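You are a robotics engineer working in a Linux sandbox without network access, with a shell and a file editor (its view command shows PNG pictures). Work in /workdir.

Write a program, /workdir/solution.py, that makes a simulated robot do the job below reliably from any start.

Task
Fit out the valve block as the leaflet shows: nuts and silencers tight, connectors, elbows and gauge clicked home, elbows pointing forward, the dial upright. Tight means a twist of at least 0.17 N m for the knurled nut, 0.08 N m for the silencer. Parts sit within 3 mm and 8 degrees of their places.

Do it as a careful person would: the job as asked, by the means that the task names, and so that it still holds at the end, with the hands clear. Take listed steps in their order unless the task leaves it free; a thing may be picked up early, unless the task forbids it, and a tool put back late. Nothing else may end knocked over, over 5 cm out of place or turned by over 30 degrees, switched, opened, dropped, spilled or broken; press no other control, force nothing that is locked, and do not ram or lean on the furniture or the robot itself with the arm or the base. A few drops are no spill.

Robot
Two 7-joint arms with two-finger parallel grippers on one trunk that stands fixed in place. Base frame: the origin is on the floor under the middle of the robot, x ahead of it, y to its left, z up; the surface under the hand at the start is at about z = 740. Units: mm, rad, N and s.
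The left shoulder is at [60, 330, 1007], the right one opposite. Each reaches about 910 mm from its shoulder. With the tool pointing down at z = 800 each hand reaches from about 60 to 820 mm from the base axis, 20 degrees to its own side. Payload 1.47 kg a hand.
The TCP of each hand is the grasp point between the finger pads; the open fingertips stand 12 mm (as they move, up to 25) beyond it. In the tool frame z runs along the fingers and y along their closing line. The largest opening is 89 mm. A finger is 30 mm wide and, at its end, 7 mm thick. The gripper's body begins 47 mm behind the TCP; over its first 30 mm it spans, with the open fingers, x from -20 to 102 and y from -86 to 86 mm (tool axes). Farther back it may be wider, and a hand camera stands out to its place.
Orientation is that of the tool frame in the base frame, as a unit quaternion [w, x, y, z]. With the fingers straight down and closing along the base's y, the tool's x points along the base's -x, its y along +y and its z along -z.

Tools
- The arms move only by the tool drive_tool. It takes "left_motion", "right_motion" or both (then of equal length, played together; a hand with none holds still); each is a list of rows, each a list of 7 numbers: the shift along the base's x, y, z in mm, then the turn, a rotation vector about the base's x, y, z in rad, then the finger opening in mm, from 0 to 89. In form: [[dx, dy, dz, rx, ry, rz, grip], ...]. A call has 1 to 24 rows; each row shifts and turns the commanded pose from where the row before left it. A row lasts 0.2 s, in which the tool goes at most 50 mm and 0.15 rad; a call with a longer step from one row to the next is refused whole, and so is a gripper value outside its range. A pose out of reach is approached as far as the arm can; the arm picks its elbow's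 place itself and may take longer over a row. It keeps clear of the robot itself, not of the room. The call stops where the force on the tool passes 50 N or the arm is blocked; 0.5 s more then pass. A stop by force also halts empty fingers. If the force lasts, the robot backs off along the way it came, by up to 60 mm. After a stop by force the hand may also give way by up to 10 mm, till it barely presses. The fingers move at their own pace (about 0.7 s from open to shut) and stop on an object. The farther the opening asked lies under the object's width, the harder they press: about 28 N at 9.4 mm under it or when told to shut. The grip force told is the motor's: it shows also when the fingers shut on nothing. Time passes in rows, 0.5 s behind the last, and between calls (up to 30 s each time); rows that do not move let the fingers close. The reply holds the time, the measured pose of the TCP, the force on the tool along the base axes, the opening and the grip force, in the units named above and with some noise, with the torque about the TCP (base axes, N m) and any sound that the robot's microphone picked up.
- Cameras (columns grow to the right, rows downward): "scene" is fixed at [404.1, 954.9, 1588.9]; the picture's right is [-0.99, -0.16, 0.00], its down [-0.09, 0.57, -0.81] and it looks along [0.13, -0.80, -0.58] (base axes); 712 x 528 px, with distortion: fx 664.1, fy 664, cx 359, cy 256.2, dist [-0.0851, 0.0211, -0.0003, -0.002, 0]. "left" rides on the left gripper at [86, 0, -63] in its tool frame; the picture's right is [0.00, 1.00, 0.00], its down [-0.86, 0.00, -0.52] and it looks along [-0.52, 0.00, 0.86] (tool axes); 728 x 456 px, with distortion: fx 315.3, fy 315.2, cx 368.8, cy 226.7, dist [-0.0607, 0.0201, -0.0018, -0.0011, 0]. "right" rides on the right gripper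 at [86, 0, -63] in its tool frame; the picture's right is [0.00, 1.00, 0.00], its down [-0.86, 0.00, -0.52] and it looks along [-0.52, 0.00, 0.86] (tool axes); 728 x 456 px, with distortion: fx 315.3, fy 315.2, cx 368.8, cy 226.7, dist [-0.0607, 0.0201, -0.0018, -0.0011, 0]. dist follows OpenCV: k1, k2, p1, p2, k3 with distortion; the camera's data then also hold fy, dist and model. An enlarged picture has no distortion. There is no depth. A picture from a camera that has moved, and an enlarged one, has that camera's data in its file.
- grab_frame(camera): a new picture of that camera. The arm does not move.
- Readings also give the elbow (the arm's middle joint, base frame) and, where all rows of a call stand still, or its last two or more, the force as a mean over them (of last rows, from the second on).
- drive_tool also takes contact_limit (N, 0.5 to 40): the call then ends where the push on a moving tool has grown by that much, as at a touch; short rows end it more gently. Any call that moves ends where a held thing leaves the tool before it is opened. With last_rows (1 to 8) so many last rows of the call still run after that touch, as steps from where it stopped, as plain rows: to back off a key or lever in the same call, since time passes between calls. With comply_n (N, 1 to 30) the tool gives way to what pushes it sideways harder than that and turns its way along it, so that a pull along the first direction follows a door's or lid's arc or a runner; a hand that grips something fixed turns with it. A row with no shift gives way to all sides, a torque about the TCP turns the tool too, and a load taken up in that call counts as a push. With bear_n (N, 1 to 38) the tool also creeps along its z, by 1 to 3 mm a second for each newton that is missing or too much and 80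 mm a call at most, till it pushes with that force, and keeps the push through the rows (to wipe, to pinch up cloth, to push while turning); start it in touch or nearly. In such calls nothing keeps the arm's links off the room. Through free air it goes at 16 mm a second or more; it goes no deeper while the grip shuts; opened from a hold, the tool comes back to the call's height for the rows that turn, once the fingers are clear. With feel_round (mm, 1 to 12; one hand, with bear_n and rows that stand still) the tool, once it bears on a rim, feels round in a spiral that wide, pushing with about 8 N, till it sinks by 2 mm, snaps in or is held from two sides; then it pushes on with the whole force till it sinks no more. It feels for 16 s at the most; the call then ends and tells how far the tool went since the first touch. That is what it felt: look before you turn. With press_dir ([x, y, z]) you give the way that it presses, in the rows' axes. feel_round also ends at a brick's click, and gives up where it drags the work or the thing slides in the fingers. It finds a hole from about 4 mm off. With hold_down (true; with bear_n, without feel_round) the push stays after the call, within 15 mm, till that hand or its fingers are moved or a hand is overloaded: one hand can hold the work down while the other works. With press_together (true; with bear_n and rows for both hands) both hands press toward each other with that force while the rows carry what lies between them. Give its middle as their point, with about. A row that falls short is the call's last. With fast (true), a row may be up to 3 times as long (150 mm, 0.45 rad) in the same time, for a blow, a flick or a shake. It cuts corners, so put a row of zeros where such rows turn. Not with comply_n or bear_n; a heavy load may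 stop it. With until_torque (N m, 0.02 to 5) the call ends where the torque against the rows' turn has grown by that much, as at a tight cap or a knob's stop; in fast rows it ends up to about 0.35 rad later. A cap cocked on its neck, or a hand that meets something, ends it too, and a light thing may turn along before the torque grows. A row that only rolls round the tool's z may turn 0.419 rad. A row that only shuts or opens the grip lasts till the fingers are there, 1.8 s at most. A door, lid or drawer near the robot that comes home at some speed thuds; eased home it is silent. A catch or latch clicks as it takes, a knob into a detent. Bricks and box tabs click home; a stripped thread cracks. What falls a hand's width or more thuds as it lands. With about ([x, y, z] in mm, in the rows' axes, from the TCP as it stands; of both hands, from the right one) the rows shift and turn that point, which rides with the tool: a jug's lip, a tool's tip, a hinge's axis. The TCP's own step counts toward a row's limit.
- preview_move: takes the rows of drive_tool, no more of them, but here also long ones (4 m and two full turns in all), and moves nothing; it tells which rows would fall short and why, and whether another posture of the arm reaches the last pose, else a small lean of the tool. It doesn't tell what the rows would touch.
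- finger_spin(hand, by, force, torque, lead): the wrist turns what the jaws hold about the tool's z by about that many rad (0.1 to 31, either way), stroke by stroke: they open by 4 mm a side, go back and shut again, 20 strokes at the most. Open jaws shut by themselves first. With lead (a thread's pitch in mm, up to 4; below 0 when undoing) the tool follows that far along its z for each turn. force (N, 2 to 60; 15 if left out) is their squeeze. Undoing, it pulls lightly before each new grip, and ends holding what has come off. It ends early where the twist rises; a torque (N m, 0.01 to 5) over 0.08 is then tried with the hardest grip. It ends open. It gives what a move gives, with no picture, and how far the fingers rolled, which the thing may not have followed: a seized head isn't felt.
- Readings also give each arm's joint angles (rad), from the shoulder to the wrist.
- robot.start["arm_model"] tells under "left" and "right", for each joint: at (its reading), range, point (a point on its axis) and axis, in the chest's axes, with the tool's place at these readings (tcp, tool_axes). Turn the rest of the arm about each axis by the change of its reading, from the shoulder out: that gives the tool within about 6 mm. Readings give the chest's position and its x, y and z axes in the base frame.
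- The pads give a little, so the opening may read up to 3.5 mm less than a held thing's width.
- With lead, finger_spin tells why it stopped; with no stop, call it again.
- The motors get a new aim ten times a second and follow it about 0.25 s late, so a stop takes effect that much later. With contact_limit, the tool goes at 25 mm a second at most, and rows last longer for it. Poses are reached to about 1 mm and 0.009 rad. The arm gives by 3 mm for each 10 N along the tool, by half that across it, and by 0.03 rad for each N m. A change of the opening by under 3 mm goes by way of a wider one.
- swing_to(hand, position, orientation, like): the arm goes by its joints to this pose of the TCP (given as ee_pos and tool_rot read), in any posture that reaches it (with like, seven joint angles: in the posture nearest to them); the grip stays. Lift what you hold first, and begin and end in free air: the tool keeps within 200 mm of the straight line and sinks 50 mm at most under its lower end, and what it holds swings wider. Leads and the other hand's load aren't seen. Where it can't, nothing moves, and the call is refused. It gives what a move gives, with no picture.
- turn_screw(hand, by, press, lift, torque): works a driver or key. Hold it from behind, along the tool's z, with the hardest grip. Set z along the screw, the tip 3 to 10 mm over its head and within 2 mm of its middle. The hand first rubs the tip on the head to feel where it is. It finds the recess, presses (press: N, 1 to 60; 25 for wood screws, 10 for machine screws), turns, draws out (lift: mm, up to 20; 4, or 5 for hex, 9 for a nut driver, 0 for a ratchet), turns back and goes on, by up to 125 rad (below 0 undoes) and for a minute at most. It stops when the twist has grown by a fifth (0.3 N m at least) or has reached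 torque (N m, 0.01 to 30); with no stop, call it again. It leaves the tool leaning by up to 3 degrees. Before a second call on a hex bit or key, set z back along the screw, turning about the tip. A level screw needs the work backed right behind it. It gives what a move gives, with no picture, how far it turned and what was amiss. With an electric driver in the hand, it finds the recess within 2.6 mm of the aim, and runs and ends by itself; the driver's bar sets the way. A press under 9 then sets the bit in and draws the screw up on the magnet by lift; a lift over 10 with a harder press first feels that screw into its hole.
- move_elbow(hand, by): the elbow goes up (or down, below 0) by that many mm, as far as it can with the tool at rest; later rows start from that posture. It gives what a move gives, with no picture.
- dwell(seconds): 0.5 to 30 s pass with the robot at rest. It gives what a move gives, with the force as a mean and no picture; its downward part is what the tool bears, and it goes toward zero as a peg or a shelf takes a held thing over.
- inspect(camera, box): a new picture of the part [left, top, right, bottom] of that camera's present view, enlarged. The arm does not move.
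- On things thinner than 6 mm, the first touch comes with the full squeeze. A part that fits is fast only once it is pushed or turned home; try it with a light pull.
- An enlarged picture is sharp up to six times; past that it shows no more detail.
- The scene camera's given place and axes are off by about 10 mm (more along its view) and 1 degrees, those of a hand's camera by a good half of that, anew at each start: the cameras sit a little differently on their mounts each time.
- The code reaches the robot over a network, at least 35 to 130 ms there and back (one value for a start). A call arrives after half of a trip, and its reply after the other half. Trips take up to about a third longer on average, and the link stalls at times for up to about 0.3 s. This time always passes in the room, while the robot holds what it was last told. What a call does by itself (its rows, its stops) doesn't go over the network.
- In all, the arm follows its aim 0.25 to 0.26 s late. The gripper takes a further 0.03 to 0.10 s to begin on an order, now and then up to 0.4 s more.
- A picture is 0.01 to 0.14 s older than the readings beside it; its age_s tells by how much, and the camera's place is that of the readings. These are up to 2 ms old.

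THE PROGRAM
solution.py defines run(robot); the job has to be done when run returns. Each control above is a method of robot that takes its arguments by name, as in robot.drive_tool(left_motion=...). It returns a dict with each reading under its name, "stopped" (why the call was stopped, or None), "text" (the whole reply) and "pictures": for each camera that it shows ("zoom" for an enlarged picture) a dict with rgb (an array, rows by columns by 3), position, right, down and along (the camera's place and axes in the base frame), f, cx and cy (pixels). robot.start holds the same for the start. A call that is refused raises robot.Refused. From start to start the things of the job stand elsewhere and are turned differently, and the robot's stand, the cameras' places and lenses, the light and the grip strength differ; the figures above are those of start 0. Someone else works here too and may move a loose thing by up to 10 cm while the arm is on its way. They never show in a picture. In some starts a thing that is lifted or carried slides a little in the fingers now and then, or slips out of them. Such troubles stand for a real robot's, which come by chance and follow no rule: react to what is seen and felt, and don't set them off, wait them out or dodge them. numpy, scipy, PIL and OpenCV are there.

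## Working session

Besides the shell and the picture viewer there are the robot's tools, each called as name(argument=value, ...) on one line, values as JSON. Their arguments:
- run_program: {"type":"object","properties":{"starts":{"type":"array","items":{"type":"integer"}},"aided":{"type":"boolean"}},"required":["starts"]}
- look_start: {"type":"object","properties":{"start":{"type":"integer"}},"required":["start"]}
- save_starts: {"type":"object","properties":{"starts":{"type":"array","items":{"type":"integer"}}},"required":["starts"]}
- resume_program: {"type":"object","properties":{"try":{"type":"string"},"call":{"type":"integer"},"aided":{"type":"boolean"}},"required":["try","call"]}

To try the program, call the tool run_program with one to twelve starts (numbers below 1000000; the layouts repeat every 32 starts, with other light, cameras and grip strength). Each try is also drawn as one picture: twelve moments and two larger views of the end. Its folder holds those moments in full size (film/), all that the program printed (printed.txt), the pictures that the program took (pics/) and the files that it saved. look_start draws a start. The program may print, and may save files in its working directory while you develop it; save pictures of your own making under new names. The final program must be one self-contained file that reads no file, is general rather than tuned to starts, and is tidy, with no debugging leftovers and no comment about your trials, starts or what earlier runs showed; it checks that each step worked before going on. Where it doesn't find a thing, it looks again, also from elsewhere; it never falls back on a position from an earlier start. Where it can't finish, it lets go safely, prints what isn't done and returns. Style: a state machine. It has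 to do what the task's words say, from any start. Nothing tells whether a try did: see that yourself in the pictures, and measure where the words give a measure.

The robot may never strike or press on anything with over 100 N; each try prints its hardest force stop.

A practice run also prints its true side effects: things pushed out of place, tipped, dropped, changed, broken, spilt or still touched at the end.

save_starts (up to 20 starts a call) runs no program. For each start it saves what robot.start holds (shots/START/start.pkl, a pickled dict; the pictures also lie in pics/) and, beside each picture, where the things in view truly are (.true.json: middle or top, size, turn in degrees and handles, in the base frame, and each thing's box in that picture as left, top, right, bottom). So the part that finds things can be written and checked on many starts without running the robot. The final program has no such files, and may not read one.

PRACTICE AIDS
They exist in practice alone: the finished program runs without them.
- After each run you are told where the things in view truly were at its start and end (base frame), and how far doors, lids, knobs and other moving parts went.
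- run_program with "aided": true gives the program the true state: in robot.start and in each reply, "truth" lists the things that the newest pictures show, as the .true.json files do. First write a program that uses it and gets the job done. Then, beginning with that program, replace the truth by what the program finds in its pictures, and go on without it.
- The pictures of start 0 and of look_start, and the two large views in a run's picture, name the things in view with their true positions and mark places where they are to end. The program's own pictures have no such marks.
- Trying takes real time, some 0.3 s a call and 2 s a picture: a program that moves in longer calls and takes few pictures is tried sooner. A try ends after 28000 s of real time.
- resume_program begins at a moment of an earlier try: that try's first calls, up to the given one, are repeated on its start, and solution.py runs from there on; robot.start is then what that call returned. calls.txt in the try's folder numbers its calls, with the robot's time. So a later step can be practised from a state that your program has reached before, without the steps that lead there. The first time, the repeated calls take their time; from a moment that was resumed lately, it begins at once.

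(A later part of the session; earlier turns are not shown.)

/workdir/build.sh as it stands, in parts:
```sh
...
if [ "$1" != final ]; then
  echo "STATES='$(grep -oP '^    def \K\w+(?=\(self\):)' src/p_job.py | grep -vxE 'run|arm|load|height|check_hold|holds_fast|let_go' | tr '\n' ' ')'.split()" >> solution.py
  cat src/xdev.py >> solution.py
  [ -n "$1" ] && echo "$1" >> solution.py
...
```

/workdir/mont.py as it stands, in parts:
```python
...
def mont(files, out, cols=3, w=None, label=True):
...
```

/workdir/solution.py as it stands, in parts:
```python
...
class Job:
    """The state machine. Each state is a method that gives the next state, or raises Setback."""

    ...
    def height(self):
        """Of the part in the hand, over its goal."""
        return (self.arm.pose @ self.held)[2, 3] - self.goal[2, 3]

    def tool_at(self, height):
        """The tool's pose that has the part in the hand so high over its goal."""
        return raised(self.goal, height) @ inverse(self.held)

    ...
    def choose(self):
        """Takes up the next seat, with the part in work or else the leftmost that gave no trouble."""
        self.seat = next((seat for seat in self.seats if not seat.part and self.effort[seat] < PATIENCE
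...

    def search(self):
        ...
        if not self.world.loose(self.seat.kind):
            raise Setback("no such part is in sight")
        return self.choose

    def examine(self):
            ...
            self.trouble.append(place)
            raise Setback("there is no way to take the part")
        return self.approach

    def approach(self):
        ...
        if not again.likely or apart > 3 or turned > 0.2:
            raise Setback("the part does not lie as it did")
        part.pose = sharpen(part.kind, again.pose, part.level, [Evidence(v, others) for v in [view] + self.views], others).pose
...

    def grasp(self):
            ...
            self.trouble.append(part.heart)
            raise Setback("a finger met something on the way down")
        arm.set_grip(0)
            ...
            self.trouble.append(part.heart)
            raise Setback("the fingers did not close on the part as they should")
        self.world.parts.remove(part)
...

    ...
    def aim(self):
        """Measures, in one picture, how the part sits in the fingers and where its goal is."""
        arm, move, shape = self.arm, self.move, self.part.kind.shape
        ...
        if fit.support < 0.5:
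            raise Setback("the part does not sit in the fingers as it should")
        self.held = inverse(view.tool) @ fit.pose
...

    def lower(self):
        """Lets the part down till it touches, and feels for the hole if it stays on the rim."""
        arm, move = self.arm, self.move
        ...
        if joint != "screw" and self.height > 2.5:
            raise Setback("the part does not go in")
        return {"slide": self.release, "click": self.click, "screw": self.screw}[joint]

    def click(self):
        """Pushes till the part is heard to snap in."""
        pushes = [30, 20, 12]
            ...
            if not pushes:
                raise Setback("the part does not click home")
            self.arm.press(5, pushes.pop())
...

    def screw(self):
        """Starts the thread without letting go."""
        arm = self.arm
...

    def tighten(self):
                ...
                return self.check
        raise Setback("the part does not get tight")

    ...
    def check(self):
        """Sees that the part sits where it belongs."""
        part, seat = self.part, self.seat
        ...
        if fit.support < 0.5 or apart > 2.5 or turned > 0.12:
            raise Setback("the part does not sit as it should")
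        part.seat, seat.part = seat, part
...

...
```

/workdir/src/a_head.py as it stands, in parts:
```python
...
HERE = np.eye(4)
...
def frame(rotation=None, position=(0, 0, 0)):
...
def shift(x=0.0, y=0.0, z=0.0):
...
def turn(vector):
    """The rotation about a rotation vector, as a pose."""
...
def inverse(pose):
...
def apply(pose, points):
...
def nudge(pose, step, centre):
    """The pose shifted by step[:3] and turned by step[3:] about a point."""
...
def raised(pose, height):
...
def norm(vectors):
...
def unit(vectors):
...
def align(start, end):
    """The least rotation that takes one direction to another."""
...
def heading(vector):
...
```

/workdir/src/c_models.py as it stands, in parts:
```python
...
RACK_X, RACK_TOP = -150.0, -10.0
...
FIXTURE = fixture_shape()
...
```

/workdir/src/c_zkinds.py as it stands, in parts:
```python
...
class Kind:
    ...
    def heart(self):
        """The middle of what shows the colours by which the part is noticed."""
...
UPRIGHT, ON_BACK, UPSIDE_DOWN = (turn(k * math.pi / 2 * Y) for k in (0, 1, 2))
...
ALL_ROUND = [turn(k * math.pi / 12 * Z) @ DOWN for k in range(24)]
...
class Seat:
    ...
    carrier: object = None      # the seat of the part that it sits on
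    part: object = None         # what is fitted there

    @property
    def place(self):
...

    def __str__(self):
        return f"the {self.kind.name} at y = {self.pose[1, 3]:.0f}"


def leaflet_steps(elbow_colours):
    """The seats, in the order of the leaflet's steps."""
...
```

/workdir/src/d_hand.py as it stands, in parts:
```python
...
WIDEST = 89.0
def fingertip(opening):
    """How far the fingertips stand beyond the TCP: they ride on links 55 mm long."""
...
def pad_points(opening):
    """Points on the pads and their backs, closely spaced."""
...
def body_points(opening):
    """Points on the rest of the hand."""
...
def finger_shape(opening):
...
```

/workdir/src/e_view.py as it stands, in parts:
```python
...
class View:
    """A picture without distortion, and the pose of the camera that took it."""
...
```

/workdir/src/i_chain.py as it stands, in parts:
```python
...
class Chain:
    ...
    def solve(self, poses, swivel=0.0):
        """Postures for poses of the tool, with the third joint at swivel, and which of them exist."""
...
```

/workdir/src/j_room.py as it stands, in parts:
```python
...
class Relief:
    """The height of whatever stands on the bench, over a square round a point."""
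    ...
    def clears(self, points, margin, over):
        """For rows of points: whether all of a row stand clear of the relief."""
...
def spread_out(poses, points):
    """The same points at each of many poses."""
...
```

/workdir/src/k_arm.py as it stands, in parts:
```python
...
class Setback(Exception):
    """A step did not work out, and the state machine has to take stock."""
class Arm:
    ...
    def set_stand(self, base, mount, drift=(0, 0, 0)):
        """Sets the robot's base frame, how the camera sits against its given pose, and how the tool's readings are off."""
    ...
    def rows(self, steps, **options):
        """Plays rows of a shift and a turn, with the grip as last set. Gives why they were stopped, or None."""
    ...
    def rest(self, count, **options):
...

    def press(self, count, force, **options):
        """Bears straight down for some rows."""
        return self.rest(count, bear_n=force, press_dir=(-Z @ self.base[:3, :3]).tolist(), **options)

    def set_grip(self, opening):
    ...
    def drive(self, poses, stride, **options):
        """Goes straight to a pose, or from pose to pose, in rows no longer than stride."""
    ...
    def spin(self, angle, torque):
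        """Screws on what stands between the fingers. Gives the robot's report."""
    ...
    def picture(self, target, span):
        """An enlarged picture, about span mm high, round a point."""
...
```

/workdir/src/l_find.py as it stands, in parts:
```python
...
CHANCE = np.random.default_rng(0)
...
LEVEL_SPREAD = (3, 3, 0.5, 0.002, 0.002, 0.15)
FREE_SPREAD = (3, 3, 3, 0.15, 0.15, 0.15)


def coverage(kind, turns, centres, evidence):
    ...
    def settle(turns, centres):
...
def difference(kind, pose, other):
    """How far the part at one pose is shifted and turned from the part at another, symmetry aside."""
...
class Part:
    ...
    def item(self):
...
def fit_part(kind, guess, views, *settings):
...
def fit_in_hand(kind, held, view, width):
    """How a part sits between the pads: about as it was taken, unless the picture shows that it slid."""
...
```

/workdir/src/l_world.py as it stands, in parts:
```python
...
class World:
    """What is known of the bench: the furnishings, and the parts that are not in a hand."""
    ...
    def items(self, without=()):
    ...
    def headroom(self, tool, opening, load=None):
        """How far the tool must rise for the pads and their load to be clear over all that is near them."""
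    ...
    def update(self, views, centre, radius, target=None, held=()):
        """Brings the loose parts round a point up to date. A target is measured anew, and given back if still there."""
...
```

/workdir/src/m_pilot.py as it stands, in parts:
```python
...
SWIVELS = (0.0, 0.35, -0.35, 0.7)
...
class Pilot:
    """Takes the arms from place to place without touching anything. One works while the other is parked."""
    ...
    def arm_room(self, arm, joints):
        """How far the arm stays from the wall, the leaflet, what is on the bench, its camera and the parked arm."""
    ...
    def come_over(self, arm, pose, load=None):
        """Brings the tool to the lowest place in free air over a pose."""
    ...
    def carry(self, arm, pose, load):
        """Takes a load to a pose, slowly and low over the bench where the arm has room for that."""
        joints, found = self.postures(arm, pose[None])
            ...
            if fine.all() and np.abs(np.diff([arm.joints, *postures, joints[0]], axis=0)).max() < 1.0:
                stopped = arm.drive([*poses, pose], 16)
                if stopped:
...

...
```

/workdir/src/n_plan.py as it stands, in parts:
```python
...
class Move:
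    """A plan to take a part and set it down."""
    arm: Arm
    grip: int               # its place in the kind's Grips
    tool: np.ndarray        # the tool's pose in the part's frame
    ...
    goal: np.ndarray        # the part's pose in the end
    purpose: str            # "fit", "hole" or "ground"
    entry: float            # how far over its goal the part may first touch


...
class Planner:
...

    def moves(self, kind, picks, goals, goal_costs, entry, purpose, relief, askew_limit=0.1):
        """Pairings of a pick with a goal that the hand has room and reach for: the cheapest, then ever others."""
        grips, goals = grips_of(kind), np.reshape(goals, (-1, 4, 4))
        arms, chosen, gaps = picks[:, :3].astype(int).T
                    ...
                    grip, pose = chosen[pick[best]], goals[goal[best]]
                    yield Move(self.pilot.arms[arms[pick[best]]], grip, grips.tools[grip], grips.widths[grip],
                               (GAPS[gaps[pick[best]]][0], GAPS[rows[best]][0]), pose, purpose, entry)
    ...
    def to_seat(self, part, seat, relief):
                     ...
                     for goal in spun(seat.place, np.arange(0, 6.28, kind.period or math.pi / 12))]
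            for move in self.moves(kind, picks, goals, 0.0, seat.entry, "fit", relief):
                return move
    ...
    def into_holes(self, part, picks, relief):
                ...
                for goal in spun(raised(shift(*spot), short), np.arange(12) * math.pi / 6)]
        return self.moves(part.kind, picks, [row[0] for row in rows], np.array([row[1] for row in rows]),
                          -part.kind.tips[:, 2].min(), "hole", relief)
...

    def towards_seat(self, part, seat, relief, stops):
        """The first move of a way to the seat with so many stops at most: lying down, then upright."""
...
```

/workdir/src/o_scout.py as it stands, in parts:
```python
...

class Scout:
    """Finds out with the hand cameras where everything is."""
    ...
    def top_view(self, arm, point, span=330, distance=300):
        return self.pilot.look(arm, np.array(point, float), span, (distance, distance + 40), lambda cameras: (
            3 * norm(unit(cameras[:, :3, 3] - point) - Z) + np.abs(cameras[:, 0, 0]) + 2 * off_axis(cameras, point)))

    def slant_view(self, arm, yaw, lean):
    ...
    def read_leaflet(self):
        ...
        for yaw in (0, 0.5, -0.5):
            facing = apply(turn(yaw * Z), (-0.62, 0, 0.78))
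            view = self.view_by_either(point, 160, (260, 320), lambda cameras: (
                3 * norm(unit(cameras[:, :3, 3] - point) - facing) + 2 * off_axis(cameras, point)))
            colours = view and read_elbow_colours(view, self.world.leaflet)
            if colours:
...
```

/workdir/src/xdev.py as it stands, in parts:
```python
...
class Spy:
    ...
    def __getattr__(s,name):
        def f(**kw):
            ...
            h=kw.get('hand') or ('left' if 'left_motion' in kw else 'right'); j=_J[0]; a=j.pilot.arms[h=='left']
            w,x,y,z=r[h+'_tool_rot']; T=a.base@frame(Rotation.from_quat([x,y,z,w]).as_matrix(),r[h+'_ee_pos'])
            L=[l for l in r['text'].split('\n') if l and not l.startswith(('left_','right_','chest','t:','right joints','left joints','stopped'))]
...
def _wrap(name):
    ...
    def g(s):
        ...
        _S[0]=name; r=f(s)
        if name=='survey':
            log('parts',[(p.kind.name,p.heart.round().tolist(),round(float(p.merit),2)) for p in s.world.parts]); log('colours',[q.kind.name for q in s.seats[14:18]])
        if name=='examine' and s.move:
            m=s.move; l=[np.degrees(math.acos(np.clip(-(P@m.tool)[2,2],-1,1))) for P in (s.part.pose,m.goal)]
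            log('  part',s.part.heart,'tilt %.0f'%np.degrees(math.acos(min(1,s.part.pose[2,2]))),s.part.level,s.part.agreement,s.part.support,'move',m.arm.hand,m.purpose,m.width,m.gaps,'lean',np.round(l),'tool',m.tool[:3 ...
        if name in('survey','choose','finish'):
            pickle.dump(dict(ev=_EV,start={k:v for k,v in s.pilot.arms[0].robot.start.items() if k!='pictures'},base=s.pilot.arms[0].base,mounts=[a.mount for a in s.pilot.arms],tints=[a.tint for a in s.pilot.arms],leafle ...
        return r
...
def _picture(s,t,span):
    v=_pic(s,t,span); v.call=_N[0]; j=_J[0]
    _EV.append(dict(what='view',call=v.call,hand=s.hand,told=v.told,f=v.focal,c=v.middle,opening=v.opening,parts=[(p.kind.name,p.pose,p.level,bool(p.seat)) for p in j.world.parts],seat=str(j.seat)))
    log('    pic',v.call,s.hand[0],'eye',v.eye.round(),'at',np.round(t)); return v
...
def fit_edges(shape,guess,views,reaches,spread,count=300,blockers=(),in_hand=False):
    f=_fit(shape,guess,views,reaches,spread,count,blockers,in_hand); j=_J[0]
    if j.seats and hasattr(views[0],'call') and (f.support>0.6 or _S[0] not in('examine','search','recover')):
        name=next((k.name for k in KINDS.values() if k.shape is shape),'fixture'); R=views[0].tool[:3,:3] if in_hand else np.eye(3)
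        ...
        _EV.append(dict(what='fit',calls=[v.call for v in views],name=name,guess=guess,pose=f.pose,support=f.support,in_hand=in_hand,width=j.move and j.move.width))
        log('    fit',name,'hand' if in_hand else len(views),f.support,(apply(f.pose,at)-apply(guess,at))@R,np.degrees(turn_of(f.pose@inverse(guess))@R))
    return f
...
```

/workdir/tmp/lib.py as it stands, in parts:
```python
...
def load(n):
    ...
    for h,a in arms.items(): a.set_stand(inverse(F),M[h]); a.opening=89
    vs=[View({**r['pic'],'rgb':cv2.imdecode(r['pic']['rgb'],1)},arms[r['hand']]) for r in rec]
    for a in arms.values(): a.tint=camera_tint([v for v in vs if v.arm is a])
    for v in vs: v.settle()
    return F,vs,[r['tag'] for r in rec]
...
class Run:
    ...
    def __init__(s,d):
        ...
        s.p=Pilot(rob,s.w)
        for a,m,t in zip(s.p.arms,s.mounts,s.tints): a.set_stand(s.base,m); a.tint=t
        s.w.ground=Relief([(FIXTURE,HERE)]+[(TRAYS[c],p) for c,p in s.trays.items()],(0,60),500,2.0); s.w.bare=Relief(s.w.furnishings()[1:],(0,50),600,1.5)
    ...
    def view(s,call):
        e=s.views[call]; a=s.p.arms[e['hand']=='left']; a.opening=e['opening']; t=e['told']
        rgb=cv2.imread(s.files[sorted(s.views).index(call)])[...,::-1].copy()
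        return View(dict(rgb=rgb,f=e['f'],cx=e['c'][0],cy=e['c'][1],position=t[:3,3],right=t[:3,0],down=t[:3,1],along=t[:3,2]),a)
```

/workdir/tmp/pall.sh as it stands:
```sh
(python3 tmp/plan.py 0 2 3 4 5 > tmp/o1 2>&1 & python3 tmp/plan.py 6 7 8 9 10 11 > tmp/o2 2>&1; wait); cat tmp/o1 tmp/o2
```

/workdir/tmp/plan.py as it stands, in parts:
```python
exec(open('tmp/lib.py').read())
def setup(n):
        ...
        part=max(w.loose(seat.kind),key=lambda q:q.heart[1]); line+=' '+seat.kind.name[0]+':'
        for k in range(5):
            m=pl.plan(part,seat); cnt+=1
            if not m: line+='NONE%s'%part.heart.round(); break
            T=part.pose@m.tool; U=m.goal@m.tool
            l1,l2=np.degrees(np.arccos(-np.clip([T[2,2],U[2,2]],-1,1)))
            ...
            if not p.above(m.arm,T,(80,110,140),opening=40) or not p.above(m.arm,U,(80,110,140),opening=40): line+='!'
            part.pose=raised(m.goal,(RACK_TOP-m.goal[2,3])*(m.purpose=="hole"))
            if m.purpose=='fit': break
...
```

```bash
cd /workdir; cat > src/p_job.py <<'EOF'
# ------------------------------------------------------------------------------------ the job

PATIENCE = 24           # moves and setbacks at one seat, after which it is left


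class Job:
    """The state machine. Each state is a method that gives the next state, or raises Setback."""

    def __init__(self, robot):
        self.world = World()
        self.pilot = Pilot(robot, self.world)
        self.scout = Scout(self.world, self.pilot)
        self.planner = Planner(self.world, self.pilot)
        self.seats, self.seat = [], None
        self.part, self.move = None, None
        self.held = None            # the part's pose in the tool frame, while it is in the hand
        self.goal = None            # where it is to go, as last seen
        self.misses = 0             # tries at that goal
        self.trail = []             # where the part in work has been, the latest first
        self.trouble = []           # where parts could not be taken
        self.effort = collections.Counter()

    def run(self):
        state = self.survey
        while state:
            try:
                state = state()
            except Setback as setback:
                print(f"{self.seat or 'the bench'}: {setback}")
                self.effort[self.seat] += 1
                state = self.recover if self.effort[self.seat] < PATIENCE + 8 else None
        for missing in [seat for seat in self.seats if not seat.part] if self.seats else ["the whole job"]:
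            print(f"Not done: {missing}.")

    @property
    def arm(self):
        return self.move.arm

    @property
    def load(self):
        return None if self.held is None else apply(self.held, self.part.kind.points)

    @property
    def height(self):
        """Of the part in the hand, over its goal."""
        return (self.arm.pose @ self.held)[2, 3] - self.goal[2, 3]

    def tool_at(self, height):
        """The tool's pose that has the part in the hand so high over its goal."""
        return raised(self.goal, height) @ inverse(self.held)

    def check_hold(self):
        if not -4.5 < self.arm.opening - self.move.width < 3:
            raise Setback("the part slipped in the fingers")

    def let_go(self):
        self.part.pose = self.arm.pose @ self.held
        self.world.parts.append(self.part)
        self.held = None
        self.arm.set_grip(max(self.move.width, self.arm.opening) + 2 * self.move.gaps[1])

    def seen_seated(self, part, seat, views):
        """Whether a part is seen to sit at its seat. In doubt, it is looked at from other sides."""
        others = self.world.items(without=[part])
        for attempt in range(3):
            views = self.scout.close_views(part.heart, 2) if attempt else views
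            if views:
                fit = fit_part(part.kind, part.pose, views, (3, 2, 1.3, 0.8, 0.5), SEATED_SPREAD, 300, others)
                apart, turned = difference(part.kind, fit.pose, frame(seat.pose[:3, :3], part.pose[:3, 3]))
                if fit.support > 0.55 and apart < 2.5 and turned < 0.11:
                    part.pose = seat.place @ turn(heading((inverse(seat.place) @ fit.pose)[:3, 0]) * Z)
                    return True
        return False

    # Finding a part and taking it.

    def survey(self):
        self.scout.survey()
        return self.read

    def read(self):
        self.seats = leaflet_steps(self.scout.read_leaflet())
        return self.choose

    def choose(self):
        """Takes up the next seat, with the part in work or else the leftmost that gave no trouble."""
        self.seat = next((seat for seat in self.seats if not seat.part and self.effort[seat] < PATIENCE
                          and (not seat.carrier or seat.carrier.part)), None)
        if not self.seat:
            return self.review
        self.effort[self.seat] += 1
        parts = self.world.loose(self.seat.kind)
        if not parts:
            return self.search
        self.part = min(parts, key=lambda part: (not self.seat.has_entered(part.pose),
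                                                 sum(norm(part.heart - place) < 15 for place in self.trouble),
                                                 all(norm(part.heart - place) > 40 for place in self.trail[:1]),
                                                 -part.heart[1]))
        return self.examine

    def search(self):
        self.scout.search(self.seat.kind, self.trail[:2])
        if not self.world.loose(self.seat.kind):
            raise Setback("no such part is in sight")
        return self.choose

    def examine(self):
        """Measures the part from close by, and plans the next move."""
        place = self.part.heart
        self.trail = [place]
        views = self.scout.close_views(place, 2 if self.part.kind.holes or not self.part.level else 1)
        part = self.world.update(views, place, 70, self.part) if views else self.part
        if not part:
            print(f"{self.seat}: the part is not where it was")
            return self.search
        self.move = self.planner.plan(part, self.seat, sum(norm(place - spot) < 15 for spot in self.trouble))
        if not self.move:
            self.trouble.append(place)
            raise Setback("there is no way to take the part")
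        self.part = self.move.part
        return self.approach

    def approach(self):
        """Brings the fingers over the part, and makes sure that it is still there."""
        part, move, arm = self.part, self.move, self.arm
        tool = part.pose @ move.tool
        self.trouble.append(part.heart)
        arm.set_grip(move.width + 2 * move.gaps[0])
        self.pilot.come_over(arm, tool)
        self.pilot.glide(arm, raised(tool, self.world.headroom(tool, arm.grip)))
        self.trouble.pop()
        view = arm.picture(part.heart, 80)
        spread = (1.5, 1.5, 0.4, 0.002, 0.002, 0.06) if part.level else (1, 1, 0.6, 0.03, 0.03, 0.06)
        fit = fit_part(part.kind, part.pose, [view], (2, 1.3, 0.8, 0.5), spread, 200, self.world.items(without=[part]))
        if fit.in_sight > 0.12:
            apart, turned = difference(part.kind, fit.pose, part.pose)
            if fit.support < 0.55 or apart > 3.5 or turned > 0.2:
                raise Setback("the part does not lie as it did")
            part.pose = fit.pose
        self.pilot.glide(arm, raised(part.pose @ move.tool, arm.aim[2, 3] - tool[2, 3]), 0.5)
        return self.drag if move.purpose == "drag" else self.grasp

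    def drag(self):
        """Slides the part, under the shut fingertips, out from where it cannot be gripped."""
        part, move, arm = self.part, self.move, self.arm
        way = (move.goal - part.pose)[:3, 3] * (1, 1, 0)
        arm.drive(raised(part.pose @ move.tool, -5), 2, contact_limit=2)
        arm.drive(shift(*way) @ arm.aim, 3, **arm.bearing(4))
        part.pose = shift(*way) @ part.pose
        self.trail.insert(0, part.heart)
        self.pilot.leave(arm)
        return self.choose

    def grasp(self):
        part, move, arm = self.part, self.move, self.arm
        tool = part.pose @ move.tool
        self.trouble.append(part.heart)
        if arm.drive(tool, 5, contact_limit=5):
            raise Setback("a finger met something on the way down")
        arm.set_grip(0)
        if not -4 < arm.opening - move.width < 1.5:
            arm.set_grip(move.width + 2 * move.gaps[0])
            raise Setback("the fingers did not close on the part as they should")
        self.trouble.pop()
        self.world.parts.remove(part)
        self.held = shift(*apply(inverse(arm.pose), tool[:3, 3]) * (1, 0, 1)) @ inverse(move.tool)
        self.goal, self.misses = move.goal, 0
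        if move.purpose == "fit" and self.seat.has_entered(part.pose):
            return self.reseat
        return self.carry

    # Bringing it to its goal.

    def carry(self):
        hover = self.tool_at(self.move.entry + 15)
        self.pilot.lift(self.arm, self.load)
        self.check_hold()
        self.pilot.carry(self.arm, hover, self.load)
        self.check_hold()
        self.pilot.glide(self.arm, hover)
        self.check_hold()
        return self.set_down if self.move.purpose == "ground" else self.aim

    def set_down(self):
        self.arm.drive(self.tool_at(-12), 2, contact_limit=3)
        return self.release

    def aim(self):
        """Measures, in one picture, how the part sits in the fingers and where its goal is."""
        arm, move, kind = self.arm, self.move, self.part.kind
        view = arm.picture((apply(arm.pose @ self.held, kind.shape.centre) + self.goal[:3, 3]) / 2, 120)
        fit = fit_in_hand(kind, self.held, view, move.width)
        if fit.support < 0.5:
            raise Setback("the part does not sit in the fingers as it should")
        self.held = inverse(view.tool) @ fit.pose
        blockers = [(finger_shape(move.width), view.tool), (kind.shape, fit.pose)] + [part.item for part in self.world.parts]
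        on_coil = move.purpose == "fit" and self.seat.carrier and self.seat.joint == "click"
        shape, pose = self.seat.carrier.part.item if on_coil else (FIXTURE, HERE)
        fit = fit_edges(shape, pose, [view], (1.5, 1, 0.6, 0.4), (1, 1, 0.3, 0.001, 0.001, 0.03 if on_coil else 0.002),
                        300 if on_coil else 1500, [item for item in blockers if item[1] is not pose])
        self.goal = fit.pose @ inverse(pose) @ move.goal
        return self.lower

    def lower(self):
        """Lets the part down till it touches, and feels for the hole if it stays on the rim."""
        arm, move = self.arm, self.move
        self.pilot.glide(arm, self.tool_at(move.entry + 3), 0.4)
        self.check_hold()
        arm.heard = ""
        arm.drive(self.tool_at(-2), 2, contact_limit=4)
        self.check_hold()
        joint = self.seat.joint if move.purpose == "fit" else "slide"
        if self.height > (move.entry - 0.5 if joint == "screw" else 1.5) and not arm.heard:
            arm.rest(2, feel_round=4, **arm.bearing(20 if joint == "click" else 9))
            self.check_hold()
        if joint != "screw" and self.height > 2.5:
            raise Setback("the part does not go in")
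        self.seat.fast = False
        return {"slide": self.release, "click": self.click, "screw": self.screw}[joint]

    def reseat(self):
        """Goes on with a part that was found partly home, without drawing it out."""
        self.goal = frame(self.goal[:3, :3], np.r_[self.part.pose[:2, 3], self.goal[2, 3]])
        if self.seat.joint == "screw":
            return self.tighten
        self.arm.heard = ""
        if self.arm.drive(self.tool_at(self.height), 2, until_torque=0.3):
            raise Setback("the part cannot be turned")
        self.arm.drive(self.tool_at(-2), 2, contact_limit=4)
        return self.click if self.seat.joint == "click" else self.release

    def click(self):
        """Pushes till the part is heard to snap in."""
        for force in (12, 20, 30, None):
            if self.arm.heard:
                self.seat.fast = self.arm.heard.endswith("snap")
            if self.seat.fast:
                return self.release
            if force:
                self.arm.rest(5, **self.arm.bearing(force))
        raise Setback("the part does not click home")

    def screw(self):
        """Starts the thread without letting go."""
        arm = self.arm
        axis = (arm.pose @ self.held)[:3, 3]
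        arm.drive([nudge(arm.pose, np.r_[0, 0, 0, -angle * Z], axis) for angle in np.arange(1, 19) * 0.14], 10,
                  **arm.bearing(5))
        return self.tighten

    def tighten(self):
        """Spins the part down with the fingers along its axis, till the twist is reached."""
        arm, seat = self.arm, self.seat
        hold, height = seat.kind.holds[0], self.height
        self.let_go()
        upright = align(arm.pose[:3, 2], -Z) @ arm.pose
        tool = frame(upright[:3, :3], self.goal[:3, 3] + (hold.middle[2] - hold.depths[0] + fingertip(hold.width)) * Z)
        for portion in range(7):
            self.pilot.glide(arm, raised(tool, max(height - 2 * portion - 1, 2.5)), 0.6)
            if "rose" in arm.spin(12, seat.torque):
                return self.check
        raise Setback("the part does not get tight")

    def release(self):
        self.let_go()
        if self.move.purpose == "fit":
            return self.check
        self.part.level = True
        self.trail.insert(0, self.part.heart)
        self.pilot.leave(self.arm)
        return self.choose

    def check(self):
        """Sees that the part sits where it belongs."""
        part, seat = self.part, self.seat
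        part.pose, part.level = frame(seat.place[:3, :3], self.goal[:3, 3]), False
        self.trail = [part.heart]
        self.pilot.leave(self.arm)
        self.arm.set_grip(WIDEST)
        if not self.seen_seated(part, seat, [self.arm.picture(part.heart, 110)]):
            raise Setback("the part does not sit as it should")
        part.seat, seat.part, self.trail = seat, part, []
        return self.choose

    # Setbacks, and the end.

    def recover(self):
        """Gets the hands into free air, and goes on from what they hold."""
        if not self.seats:
            return self.survey if self.world.leaflet is None else self.read
        if self.held is None:
            for arm in self.pilot.arms:
                self.pilot.leave(arm)
            return self.choose
        self.arm.rest(3)
        if self.arm.opening < 2:
            self.trail.insert(0, (self.arm.pose @ self.held)[:3, 3])
            self.held = None
            self.arm.drive(raised(self.arm.pose, 25), 8, contact_limit=10)
            self.pilot.leave(self.arm)
            return self.search
        self.misses += 1
        if self.misses > 4:
            self.arm.drive(raised(self.arm.pose, -200), 8, contact_limit=3)
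            self.let_go()
            return self.recover
        if self.misses > 2 or not -4.5 < self.arm.opening - self.move.width < 3:
            self.move = self.planner.put_down(self.move) or self.move
            self.move.width, self.goal = round(self.arm.opening) + 1, self.move.goal
        return self.carry

    def review(self):
        """Looks over all that is fitted once more."""
        self.effort[None] += 1
        views = [self.scout.view_by_either(np.array([0.0, y, 15]), 200, (240, 280), facing((0, y, 15), (-0.5, 0, 0.87)))
                 for y in (70, -70)]
        amiss = [seat for seat in self.seats if seat.part and self.effort[None] < 6
                 and not self.seen_seated(seat.part, seat, list(filter(None, views)))]
        for seat in amiss:
            print(f"{seat}: the part no longer sits as it should")
            seat.part.seat, seat.part = None, None
        return self.choose if amiss else self.finish

    def finish(self):
        for arm in self.pilot.arms:
            self.pilot.park(arm)


def run(robot):
    Job(robot).run()
EOF
cat > tmp/e1.py <<'EOF'
exec(open('/workdir/tmp/ed.py').read())
sub('src/k_arm.py',('''    def press(self, count, force, **options):
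        """Bears straight down for some rows."""
        return self.rest(count, bear_n=force, press_dir=(-Z @ self.base[:3, :3]).tolist(), **options)
''','''    def bearing(self, force):
        """The options with which rows bear straight down."""
        return {"bear_n": force, "press_dir": (-Z @ self.base[:3, :3]).tolist()}
'''))
sub('src/c_zkinds.py',('''    part: object = None         # what is fitted there
''','''    part: object = None         # what is fitted there
    fast: bool = False          # the part last brought there was heard to click home
'''),('''    def __str__(self):''','''    def has_entered(self, pose):
        """Whether a part at a pose stands on the seat's axis, and lower than where it first touches."""
        local = inverse(self.place) @ pose
        return norm(local[:2, 3]) < 2.5 and -3 < local[2, 3] < self.entry and local[2, 2] > 0.985

    def __str__(self):'''))
sub('src/l_find.py',('FREE_SPREAD = (3, 3, 3, 0.15, 0.15, 0.15)\n','FREE_SPREAD = (3, 3, 3, 0.15, 0.15, 0.15)\nSEATED_SPREAD = (0.5, 0.5, 3, 0.003, 0.003, 0.15)\n'))
sub('src/o_scout.py',('''class Scout:''','''def facing(point, side):
    """A cost for cameras that favours a straight look at a point from one side."""
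    return lambda cameras: 3 * norm(unit(cameras[:, :3, 3] - point) - side) + 2 * off_axis(cameras, point)


class Scout:'''),('''            facing = apply(turn(yaw * Z), (-0.62, 0, 0.78))
            view = self.view_by_either(point, 160, (260, 320), lambda cameras: (
                3 * norm(unit(cameras[:, :3, 3] - point) - facing) + 2 * off_axis(cameras, point)))
''','''            side = apply(turn((yaw + CHANCE.uniform(-0.2, 0.2)) * Z), (-0.62, 0, 0.78))
            view = self.view_by_either(point, 160, (260, 320), facing(point, side))
'''),('''        return self.pilot.look(arm, np.array(point, float), span, (distance, distance + 40), lambda cameras: (
            3 * norm(unit(cameras[:, :3, 3] - point) - Z) + np.abs(cameras[:, 0, 0]) + 2 * off_axis(cameras, point)))
''','''        return self.pilot.look(arm, np.array(point, float), span, (distance, distance + 40),
                               lambda cameras: facing(point, Z)(cameras) + np.abs(cameras[:, 0, 0]))
'''))
sub('src/m_pilot.py',('''stopped = arm.drive([*poses, pose], 16)''','''stopped = arm.drive([*poses, raised(pose, max(poses[-1, 2, 3] - pose[2, 3], 0))], 16)'''),
 ('"""Takes a load to a pose, slowly and low over the bench where the arm has room for that."""','"""Takes a load to over a pose, slowly and low over the bench where the arm has room for that."""'))
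sub('src/n_plan.py',('''    arm: Arm
    grip: int ''','''    part: Part
    arm: Arm
    grip: int '''),('''"fit", "hole" or "ground"''','''"fit", "hole", "ground" or "drag"'''),
 ('def moves(self, kind, picks,','def moves(self, part, picks,'),('grips, goals = grips_of(kind), np','grips, goals = grips_of(part.kind), np'),
 ('yield Move(self.pilot','yield Move(part, self.pilot'),('self.moves(kind, picks','self.moves(part, picks'),('self.moves(part.kind, picks','self.moves(part, picks'))
cut('src/n_plan.py','    def towards_seat(',None,'''    def aside(self, part, picks, relief):
        """Moves to a free spot that do not tilt the part."""
        return self.onto_spots(part, picks, relief, [frame(part.pose[:3, :3])], 0.45)

    def towards_seat(self, part, seat, relief, stops):
        """The first move of a way to the seat with so many stops at most: aside, lying down, then upright."""
        move = self.to_seat(part, seat, relief)
        if move or not stops:
            return move
        picks = self.picks(part, True, relief)
        upright = self.into_holes(part, picks, relief) if part.kind.holes else self.onto_spots(part, picks, relief, [UPRIGHT])
        lying = self.onto_spots(part, picks, relief, part.kind.sides)
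        for left, moves in enumerate((upright, lying, self.aside(part, picks, relief))[:stops]):
            for move in itertools.islice(moves, 4):
                settled = raised(move.goal, (RACK_TOP - move.goal[2, 3]) * (move.purpose == "hole"))
                if self.towards_seat(Part(part.kind, settled), seat, relief, left):
                    return move
        return None

    def make_room(self, part):
        """A move that takes a loose neighbour of a part away."""
        for other in sorted(self.world.loose(), key=lambda other: norm(other.heart - part.heart)):
            if other is not part and norm(other.heart - part.heart) < 15 + part.kind.shape.radius + other.kind.shape.radius:
                relief = self.world.relief(without=[other])
                for move in self.aside(other, self.picks(other, True, relief), relief):
                    return move
        return None

    def drag(self, part, relief):
        """A move that slides a part under the shut fingertips, the way on which it gains most room."""
        points = apply(part.pose, part.kind.points)
        top = points[(points[:, 2] - 0.5 * norm((points - part.heart)[:, :2])).argmax()]
        tools = np.array([shift(*part.heart[:2], top[2]) @ spin @ turn(lean * Y) @ shift(0, 0, -fingertip(0))
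                          for lean in (0, 0.25, -0.25) for spin in ALL_ROUND])
        tools[:, 2, 3] += top[2] - spread_out(tools, pad_points(0))[..., 2].min(1)
        ways = []
        for angle, length in itertools.product(np.arange(24) * math.pi / 12, (20, 35, 55)):
            track = np.linspace(0, length, length // 3)[:, None, None] * (math.cos(angle), math.sin(angle), 0)
            rubs = (relief.at(points + track) > points[:, 2] + 1.5).mean(1)
            crowd = np.mean([relief.at(points + track[-1], margin) > points[:, 2].min() + 3 for margin in (7.5, 15, 22)])
            if rubs.max() < rubs[0] + 0.01 and (part.heart + track[-1, 0])[0] > -230:
                ways.append((crowd + 0.002 * length, track))
        for _, track in sorted(ways, key=lambda way: way[0])[:12]:
            free = np.all([relief.clears(spread_out(tools, pad_points(0)) + step, 3.0, 2)
                           & relief.clears(spread_out(tools, body_points(0)) + step, 7.5, 8) for step in track], 0)
            for arm in self.pilot.arms if free.any() else ():
                (starts, fine), (ends, also) = (self.reaches(arm, shift(*step[0]) @ tools[free], 42) for step in track[[0, -1]])
                for tool in tools[free][fine & also & (np.abs(ends - starts).max(1) < 0.6)]:
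                    return Move(part, arm, 0, inverse(part.pose) @ tool, 0, (0, 0), shift(*track[-1, 0]) @ part.pose, "drag", 0)
        return None

    def put_down(self, move):
        """Another goal for the part that was taken with a move: any free spot."""
        part, relief = move.part, self.world.relief()
        picks = np.array([[self.pilot.arms.index(move.arm), move.grip, 0, 0]])
        rests = part.kind.sides if part.kind.holes else [UPRIGHT]
        return next(itertools.chain(self.onto_spots(part, picks, relief, rests), self.aside(part, picks, relief)), None)

    def plan(self, part, seat, failures):
        """The next move that brings a part nearer to a seat, or None. After failures to take it, it is given more room."""
        relief = self.world.relief(without=[part])
        more_room = failures % 3 == 2 and not seat.has_entered(part.pose) and (self.make_room(part) or self.drag(part, relief))
        return more_room or self.towards_seat(part, seat, relief, 3) or self.make_room(part) or self.drag(part, relief)
''')
sub('src/xdev.py',("T=a.base@frame","T=a.origin@frame"),("told=v.told,","told=v.told,reading=v.reading,"),("base=s.pilot.arms[0].base,","base=s.pilot.arms[0].base,drifts=[(inverse(a.base)@a.origin)[:3,3] for a in s.pilot.arms],"),
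 ("if name=='survey':\n","if name=='read':\n"),("if name in('survey','choose','finish'):","if name in('read','choose','finish','recover'):"),("if name=='examine' and s.move:","if name=='examine' and r==s.approach:"),
 ("log('    fit',name,'hand' if in_hand else len(views),f.support,","log('    fit',name,'hand' if in_hand else len(views),f.support,f.in_sight,"),
 ("if j.seats and hasattr","if j.seats and count!=120 and hasattr"))
sub('tmp/lib.py',("for a,m,t in zip(s.p.arms,s.mounts,s.tints): a.set_stand(s.base,m); a.tint=t","for a,m,t,d in zip(s.p.arms,s.mounts,s.tints,getattr(s,'drifts',[(0,0,0)]*2)): a.set_stand(s.base,m,d); a.tint=t"),
 ("t=e['told']\n","t=e['told']; a.reading=e.get('reading',t@inverse(a.camera))\n"),
 ("    vs=[View({**r['pic'],'rgb':cv2.imdecode(r['pic']['rgb'],1)},arms[r['hand']]) for r in rec]\n","    vs=[View({**r['pic'],'rgb':cv2.imdecode(r['pic']['rgb'],1)},arms[r['hand']]) for r in rec]\n    for v in vs: v.reading=v.told@inverse(v.arm.camera); v.settle()\n"))
sub('tmp/plan.py',("pl.plan(part,seat)","pl.plan(part,seat,0)"),("T=part.pose@m.tool;","T=m.part.pose@m.tool;"),("            part.pose=raised(","            line+='' if m.part is part else '<other>'\n            line+=str((m.goal-part.pose)[:2,3].round()) if m.purpose=='drag' else ''\n            m.part.pose=raised("),("range(5)","range(6)"))
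sub('build.sh',("run|arm|load|height|check_hold|holds_fast|let_go","run|arm|load|height|check_hold|let_go"))
EOF
python tmp/e1.py && ./build.sh && time sh tmp/pall.sh
```

```text
2435 solution.py
0 32 30s  s:Lh15/15Rf s:LhRf c:LgRf c:Rf c:Rf c:Rg15/15Rf n:Rf n:Rf n:Rg15/15Rf n:Rg15/15Rf c:Rf[4] c:Rg15/15Rf c:Rf c:Rg30/30Rf b:Rh45/45Rf r:Lh45/45Rf b:Lg(w34.7)20/0[2.5]Lh45/45Rf r:Rh45/45Rf g:Lf
2 24 10s  s:Lf s:Rh15/15Rf c:Lf c:Lf c:Rf c:Rf n:Lf n:Lf n:Lf n:Rf c:Lf c:Rf c:Rf c:Rf b:Lh45/45Lf r:Rg(w34.7)Lh45/45Rf b:Rh45/45Rf r:NONE[ -61. -371.  -21.] g:Rf
3 32 15s  s:Lf s:Rf c:LgRf c:LgRf c:Lg15/15Rf c:Rf n:Rf n:Rf n:Rg15/15Rf n:Rf c:Rg15/15Lf c:Rf c:Rf c:Rg15/15Rf b:Lh45/45Rf r:LgRh45/45Rf b:Rg(w34.7)12/12[4]Lg(w34.7)12/15Lh45/45Rf r:Rf g:Rh15/15Rf
4 31 10s  s:Rf s:Rf c:LgRf c:LgRf c:Rf c:Rf n:Rf n:Rf n:Rf n:Rf c:Rf c:Rf c:Rg15/15Rf c:Rg15/15Rf b:Lg(w34.7)Lh45/45Rf r:Rg(w34.7)15/15[4]Rh45/45Rf b:Rg[4]Lh45/45Rf r:RgLh30/60Rf g:Rf
5 33 14s  s:Lf s:LhRf c:Lf c:Lf c:Rf c:Rf n:Lf n:Rf n:Rg30/30Rf n:Rg30/30Rf c:Lf c:Lf c:Rf c:Rg30/30Rf b:Rg<other>Rd(w0)[0][-35.   0.]Rg[4]Rh45/45Rf r:Lg(w34.7)Rh45/45Rf b:Rh45/45Rf r:LgRh45/45Rf g:Rh15/15Rf
6 27 22s  s:Lf s:Rf c:Lf c:Lf c:Rf c:Rf n:Lf n:Rf n:Rf n:Rg15/15Rf c:Rf c:Rf c:Rf c:Rg15/15Rf b:Lh30/60Rf r:Lh45/45Rf b:Rg(w34.7)Lh45/45Rf r:LgRh45/45Rf g:Lf52/0
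7 31 17s  s:Rf s:Rf c:Rf c:Rf c:Rf c:Rf n:Rf n:Rf n:Rf n:Rg15/15Rf c:Rf c:Rf c:Rg15/15Rf c:Rg15/15Rf b:Lg(w6)Lg(w6)30/60Lh45/45Rf r:Lg15/15Rh30/60Lf b:Lg(w34.7)Lh45/45Rf r:Rg16/30Rh45/45Rf g:Rf
8 24 6s  s:Lf s:Rf c:Rf c:Rf c:Rf c:Rf n:Rf n:Rf n:Rf n:Rf c:Rf c:Rf c:Rf c:Rg15/15Rf b:Rh45/45Rf r:Lh50/45Rf b:Lh45/45Rf r:Rh45/45Rf g:Rf
9 27 12s  s:Lf s:Rf c:Lf c:Rf c:Rf c:Rf n:Rf n:Rf n:Rf n:Rf c:Rf c:Rf c:Rf c:Rg30/30Rf b:Lg10/0Rh45/45Rf r:Lh45/45[4]Rf b:Rh45/45Rf r:Lg(w6)30/60Lh45/45Rf g:Rh15/15Rf
10 30 13s  s:Rf47/0 s:Rf c:Lg15/15Lf c:Lf c:Rf c:Lg15/15Rf n:Lf n:Rf n:Rf n:Rg15/15Rf c:Rg15/15Lf c:Rf c:Rf c:Rg15/15Rf b:NONE[ 18. 165. -21.] r:Lg(w34.7)Lh45/45Rf b:Lh45/45Rf r:Rg(w34.7)Rh45/45Rf g:Rh15/15Lf
11 26 8s  s:Lf s:Rf c:Lf c:Lf c:Lf c:Rf n:Lf n:Rf n:Rf n:Rg30/30!Rf c:Rf c:Rf c:Rf c:Rf b:Lg(w34.7)Rh45/45Rf r:Rh45/45Rf b:Rg(w6)Rh45/45Rf r:Rh45/45Rf g:Rf
real	1m25.063s
user	2m16.769s
sys	0m27.797s
```

```bash
cd /workdir; cat > tmp/t3.py <<'EOF'
exec(open('tmp/plan.py').read().split("if __name__")[0])
ims=[]
for n,pt in ((2,(-61,-371)),(10,(18,165)),(5,(-39,-172))):
    w,p,pl=setup(n); seats=leaflet_steps(['blue','red','blue','red'])
    for seat in seats[:14]:
        part=w.loose(seat.kind)[0]; part.pose=seat.pose; part.seat=seat; seat.part=part
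    part=min(w.loose(),key=lambda q:norm(q.heart[:2]-pt)); relief=w.relief(without=[part])
    print(n,part.heart,part.level,'\n',part.pose[:3])
    points=apply(part.pose,part.kind.points)
    top = points[(points[:, 2] - 0.5 * norm((points - part.heart)[:, :2])).argmax()]; print('top',top,points[:,2].max())
    tools = np.array([shift(*part.heart[:2], top[2]) @ spin @ turn(lean * Y) @ shift(0, 0, -fingertip(0)) for lean in (0, 0.25, -0.25,.5,-.5) for spin in ALL_ROUND])
    tools[:, 2, 3] += top[2] - spread_out(tools, pad_points(0))[..., 2].min(1)
    a=relief.clears(spread_out(tools, pad_points(0)), 3.0, 2); b=relief.clears(spread_out(tools, body_points(0)), 7.5, 8)
    print(a.reshape(5,-1).sum(1),b.reshape(5,-1).sum(1),[(a&b&pl.reaches(arm,tools,42)[1]).reshape(5,-1).sum(1) for arm in p.arms])
    for angle in np.arange(0,24,2)*math.pi/12:
        track = np.linspace(0, 35, 11)[:, None, None] * (math.cos(angle), math.sin(angle), 0)
        print(round(math.degrees(angle)),(relief.at(points + track) > points[:, 2] + 1.5).mean(1))
    R=Relief(w.items(),part.heart,70,0.35); im=cv2.applyColorMap(np.uint8(np.clip((R.heights[::-1,::-1]+30)*5,0,255)),cv2.COLORMAP_JET)[...,::-1].copy(); ims.append(im)
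mont(ims,'tmp/m.png',3,None,label=False)
EOF
python tmp/t3.py
```

```text
2 [ -60.52 -371.16  -20.75] False 
 [[   0.88   -0.04    0.47  -64.22]
 [   0.45   -0.25   -0.86 -359.89]
 [   0.15    0.97   -0.2   -17.98]]
top [ -59.27 -367.92  -12.63] -12.169268408643102
[24 24 24 24 24] [0 0 5 0 9] [array([0, 0, 0, 0, 6]), array([0, 0, 0, 0, 0])]
0 [0. 0. 0. 0. 0. 0. 0. 0. 0. 0. 0.]
30 [0.   0.   0.01 0.01 0.03 0.01 0.01 0.01 0.01 0.03 0.03]
60 [0.   0.01 0.01 0.01 0.03 0.03 0.06 0.08 0.08 0.13 0.2 ]
90 [0.   0.01 0.01 0.03 0.01 0.08 0.07 0.14 0.17 0.13 0.1 ]
120 [0.   0.01 0.01 0.03 0.01 0.07 0.1  0.11 0.21 0.13 0.1 ]
150 [0.   0.01 0.01 0.01 0.01 0.03 0.04 0.04 0.08 0.08 0.11]
180 [0.   0.   0.01 0.01 0.01 0.01 0.01 0.03 0.01 0.01 0.01]
210 [0. 0. 0. 0. 0. 0. 0. 0. 0. 0. 0.]
240 [0.   0.   0.   0.   0.   0.   0.   0.   0.   0.   0.03]
270 [0.   0.   0.   0.   0.   0.   0.   0.   0.   0.06 0.13]
300 [0.   0.   0.   0.   0.   0.   0.   0.   0.   0.   0.03]
330 [0. 0. 0. 0. 0. 0. 0. 0. 0. 0. 0.]
10 [ 17.75 165.44 -21.3 ] False 
 [[  0.18   0.18  -0.97  29.72]
 [ -0.98   0.02  -0.18 165.33]
 [ -0.02   0.98   0.18 -23.52]]
top [ 17.32 164.51 -14.08] -13.060661226050282
[0 0 0 0 0] [10  9  9 11 11] [array([0, 0, 0, 0, 0]), array([0, 0, 0, 0, 0])]
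0 [0. 0. 0. 0. 0. 0. 0. 0. 0. 0. 0.]
30 [0.   0.   0.   0.   0.   0.   0.   0.01 0.03 0.07 0.06]
60 [0.   0.   0.   0.   0.01 0.06 0.06 0.01 0.08 0.11 0.17]
90 [0.   0.   0.   0.   0.03 0.06 0.01 0.1  0.14 0.18 0.14]
120 [0.   0.01 0.01 0.01 0.03 0.06 0.06 0.01 0.08 0.11 0.17]
150 [0.   0.03 0.03 0.04 0.04 0.03 0.03 0.04 0.04 0.07 0.06]
180 [0.   0.03 0.06 0.1  0.1  0.14 0.14 0.15 0.15 0.14 0.11]
210 [0.   0.03 0.07 0.13 0.18 0.23 0.32 0.42 0.48 0.51 0.61]
240 [0.   0.03 0.14 0.2  0.37 0.52 0.66 0.77 0.83 0.86 0.94]
270 [0.   0.   0.1  0.2  0.39 0.59 0.7  0.82 0.85 0.99 1.  ]
300 [0.   0.   0.1  0.13 0.27 0.41 0.54 0.65 0.72 0.7  0.79]
330 [0.   0.   0.   0.04 0.1  0.13 0.18 0.2  0.23 0.24 0.27]
5 [ -39.24 -172.09  -23.07] True 
 [[  -0.65   -0.     -0.76  -31.64]
 [  -0.76    0.      0.65 -181.6 ]
 [  -0.      1.     -0.    -23.07]]
top [ -41.15 -171.39  -16.07] -16.071330748901353
[24 19 19 17 17] [24 24 19 15 15] [array([22, 17, 17, 11, 12]), array([0, 0, 0, 3, 3])]
0 [0.   0.   0.   0.   0.   0.04 0.07 0.1  0.14 0.14 0.15]
30 [0.   0.   0.01 0.04 0.08 0.13 0.23 0.3  0.42 0.48 0.54]
60 [0.   0.   0.06 0.11 0.24 0.37 0.46 0.59 0.63 0.69 0.77]
90 [0.   0.01 0.08 0.2  0.32 0.39 0.52 0.58 0.68 0.76 0.86]
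120 [0.   0.   0.06 0.11 0.24 0.31 0.35 0.32 0.32 0.24 0.23]
150 [0.   0.   0.01 0.04 0.08 0.08 0.07 0.04 0.01 0.   0.  ]
180 [0. 0. 0. 0. 0. 0. 0. 0. 0. 0. 0.]
210 [0.   0.   0.   0.03 0.06 0.08 0.07 0.1  0.1  0.08 0.1 ]
240 [0.   0.   0.03 0.07 0.06 0.1  0.11 0.13 0.23 0.27 0.35]
270 [0.   0.   0.03 0.07 0.08 0.1  0.07 0.2  0.31 0.35 0.49]
300 [0.   0.   0.03 0.06 0.04 0.08 0.1  0.07 0.13 0.15 0.17]
330 [0.   0.   0.   0.03 0.03 0.07 0.1  0.06 0.1  0.06 0.08]
```

View /workdir/tmp/m.png

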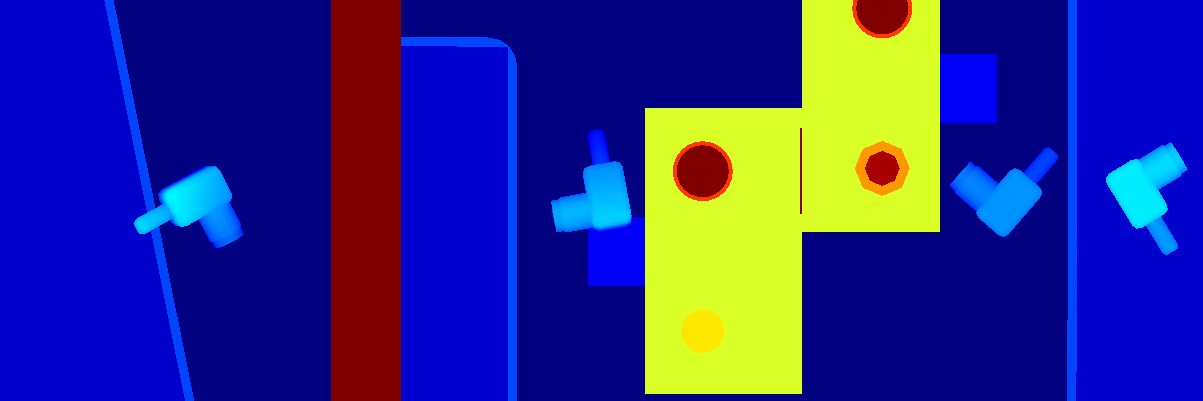

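```bash
cd /workdir; cat > tmp/t4.py <<'EOF'
exec(open('tmp/plan.py').read().split("if __name__")[0])
for n,pt in ((2,(-61,-371)),(10,(18,165))):
    w,p,pl=setup(n); seats=leaflet_steps(['blue','red','blue','red'])
    for seat in seats[:14]:
        part=w.loose(seat.kind)[0]; part.pose=seat.pose; part.seat=seat; seat.part=part
    part=min(w.loose(),key=lambda q:norm(q.heart[:2]-pt)); relief=w.relief(without=[part])
    g=grips_of(part.kind); T=part.pose@g.tools; ok=np.isfinite(lean_costs(T)); own = Relief([part.item], part.heart, 70, 1.0, -999)
    for wd in np.unique(g.widths):
        t=T[ok&(g.widths==wd)]
        if not len(t): continue
        a=relief.clears(spread_out(t,pad_points(wd+5)),1.5,1.0); o=own.clears(spread_out(t,pad_points(wd+5)),1,.5); b=relief.clears(spread_out(t,body_points(wd+5)),7.5,5)
        b2=relief.clears(spread_out(t,body_points(wd+5)),4.5,3)
        r=[pl.reaches(arm,t,42)[1] for arm in p.arms]; r=r[0]|r[1]
        print(n,wd,len(t),'pads',a.sum(),'own',o.sum(),'body',b.sum(),b2.sum(),'reach',r.sum(),'| p&o',(a&o).sum(),'&b',(a&o&b).sum(),(a&o&b2).sum(),'&r',(a&o&b&r).sum(),(a&o&b2&r).sum(),'b&r',(b&r).sum(),(b&r&a).sum(),(b&r&o).sum())
        for q in t[a&o&b][:3]:
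            for arm in p.arms[:1]:
                for sw in SWIVELS:
                    j,f=arm.chain.solve(q[None],sw); print('   lean %.0f'%np.degrees(np.arccos(-q[2,2])),q[:3,0],sw,f,j[0],p.arm_room(arm,j))
EOF
python tmp/t4.py
```

```text
2 6.0 74 pads 0 own 20 body 33 36 reach 50 | p&o 0 &b 0 0 &r 0 0 b&r 27 0 3
2 12.5 28 pads 0 own 0 body 0 0 reach 0 | p&o 0 &b 0 0 &r 0 0 b&r 0 0 0
2 26.6 240 pads 18 own 30 body 24 33 reach 22 | p&o 6 &b 0 0 &r 0 0 b&r 7 0 0
2 34.7 160 pads 16 own 3 body 3 6 reach 20 | p&o 3 &b 0 0 &r 0 0 b&r 3 0 0
10 6.0 20 pads 0 own 14 body 8 8 reach 8 | p&o 0 &b 0 0 &r 0 0 b&r 4 0 4
10 12.5 72 pads 0 own 0 body 33 37 reach 68 | p&o 0 &b 0 0 &r 0 0 b&r 33 0 0
10 26.6 240 pads 0 own 240 body 0 22 reach 150 | p&o 0 &b 0 0 &r 0 0 b&r 0 0 0
10 34.7 180 pads 0 own 45 body 68 76 reach 140 | p&o 0 &b 0 0 &r 0 0 b&r 68 0 26
```

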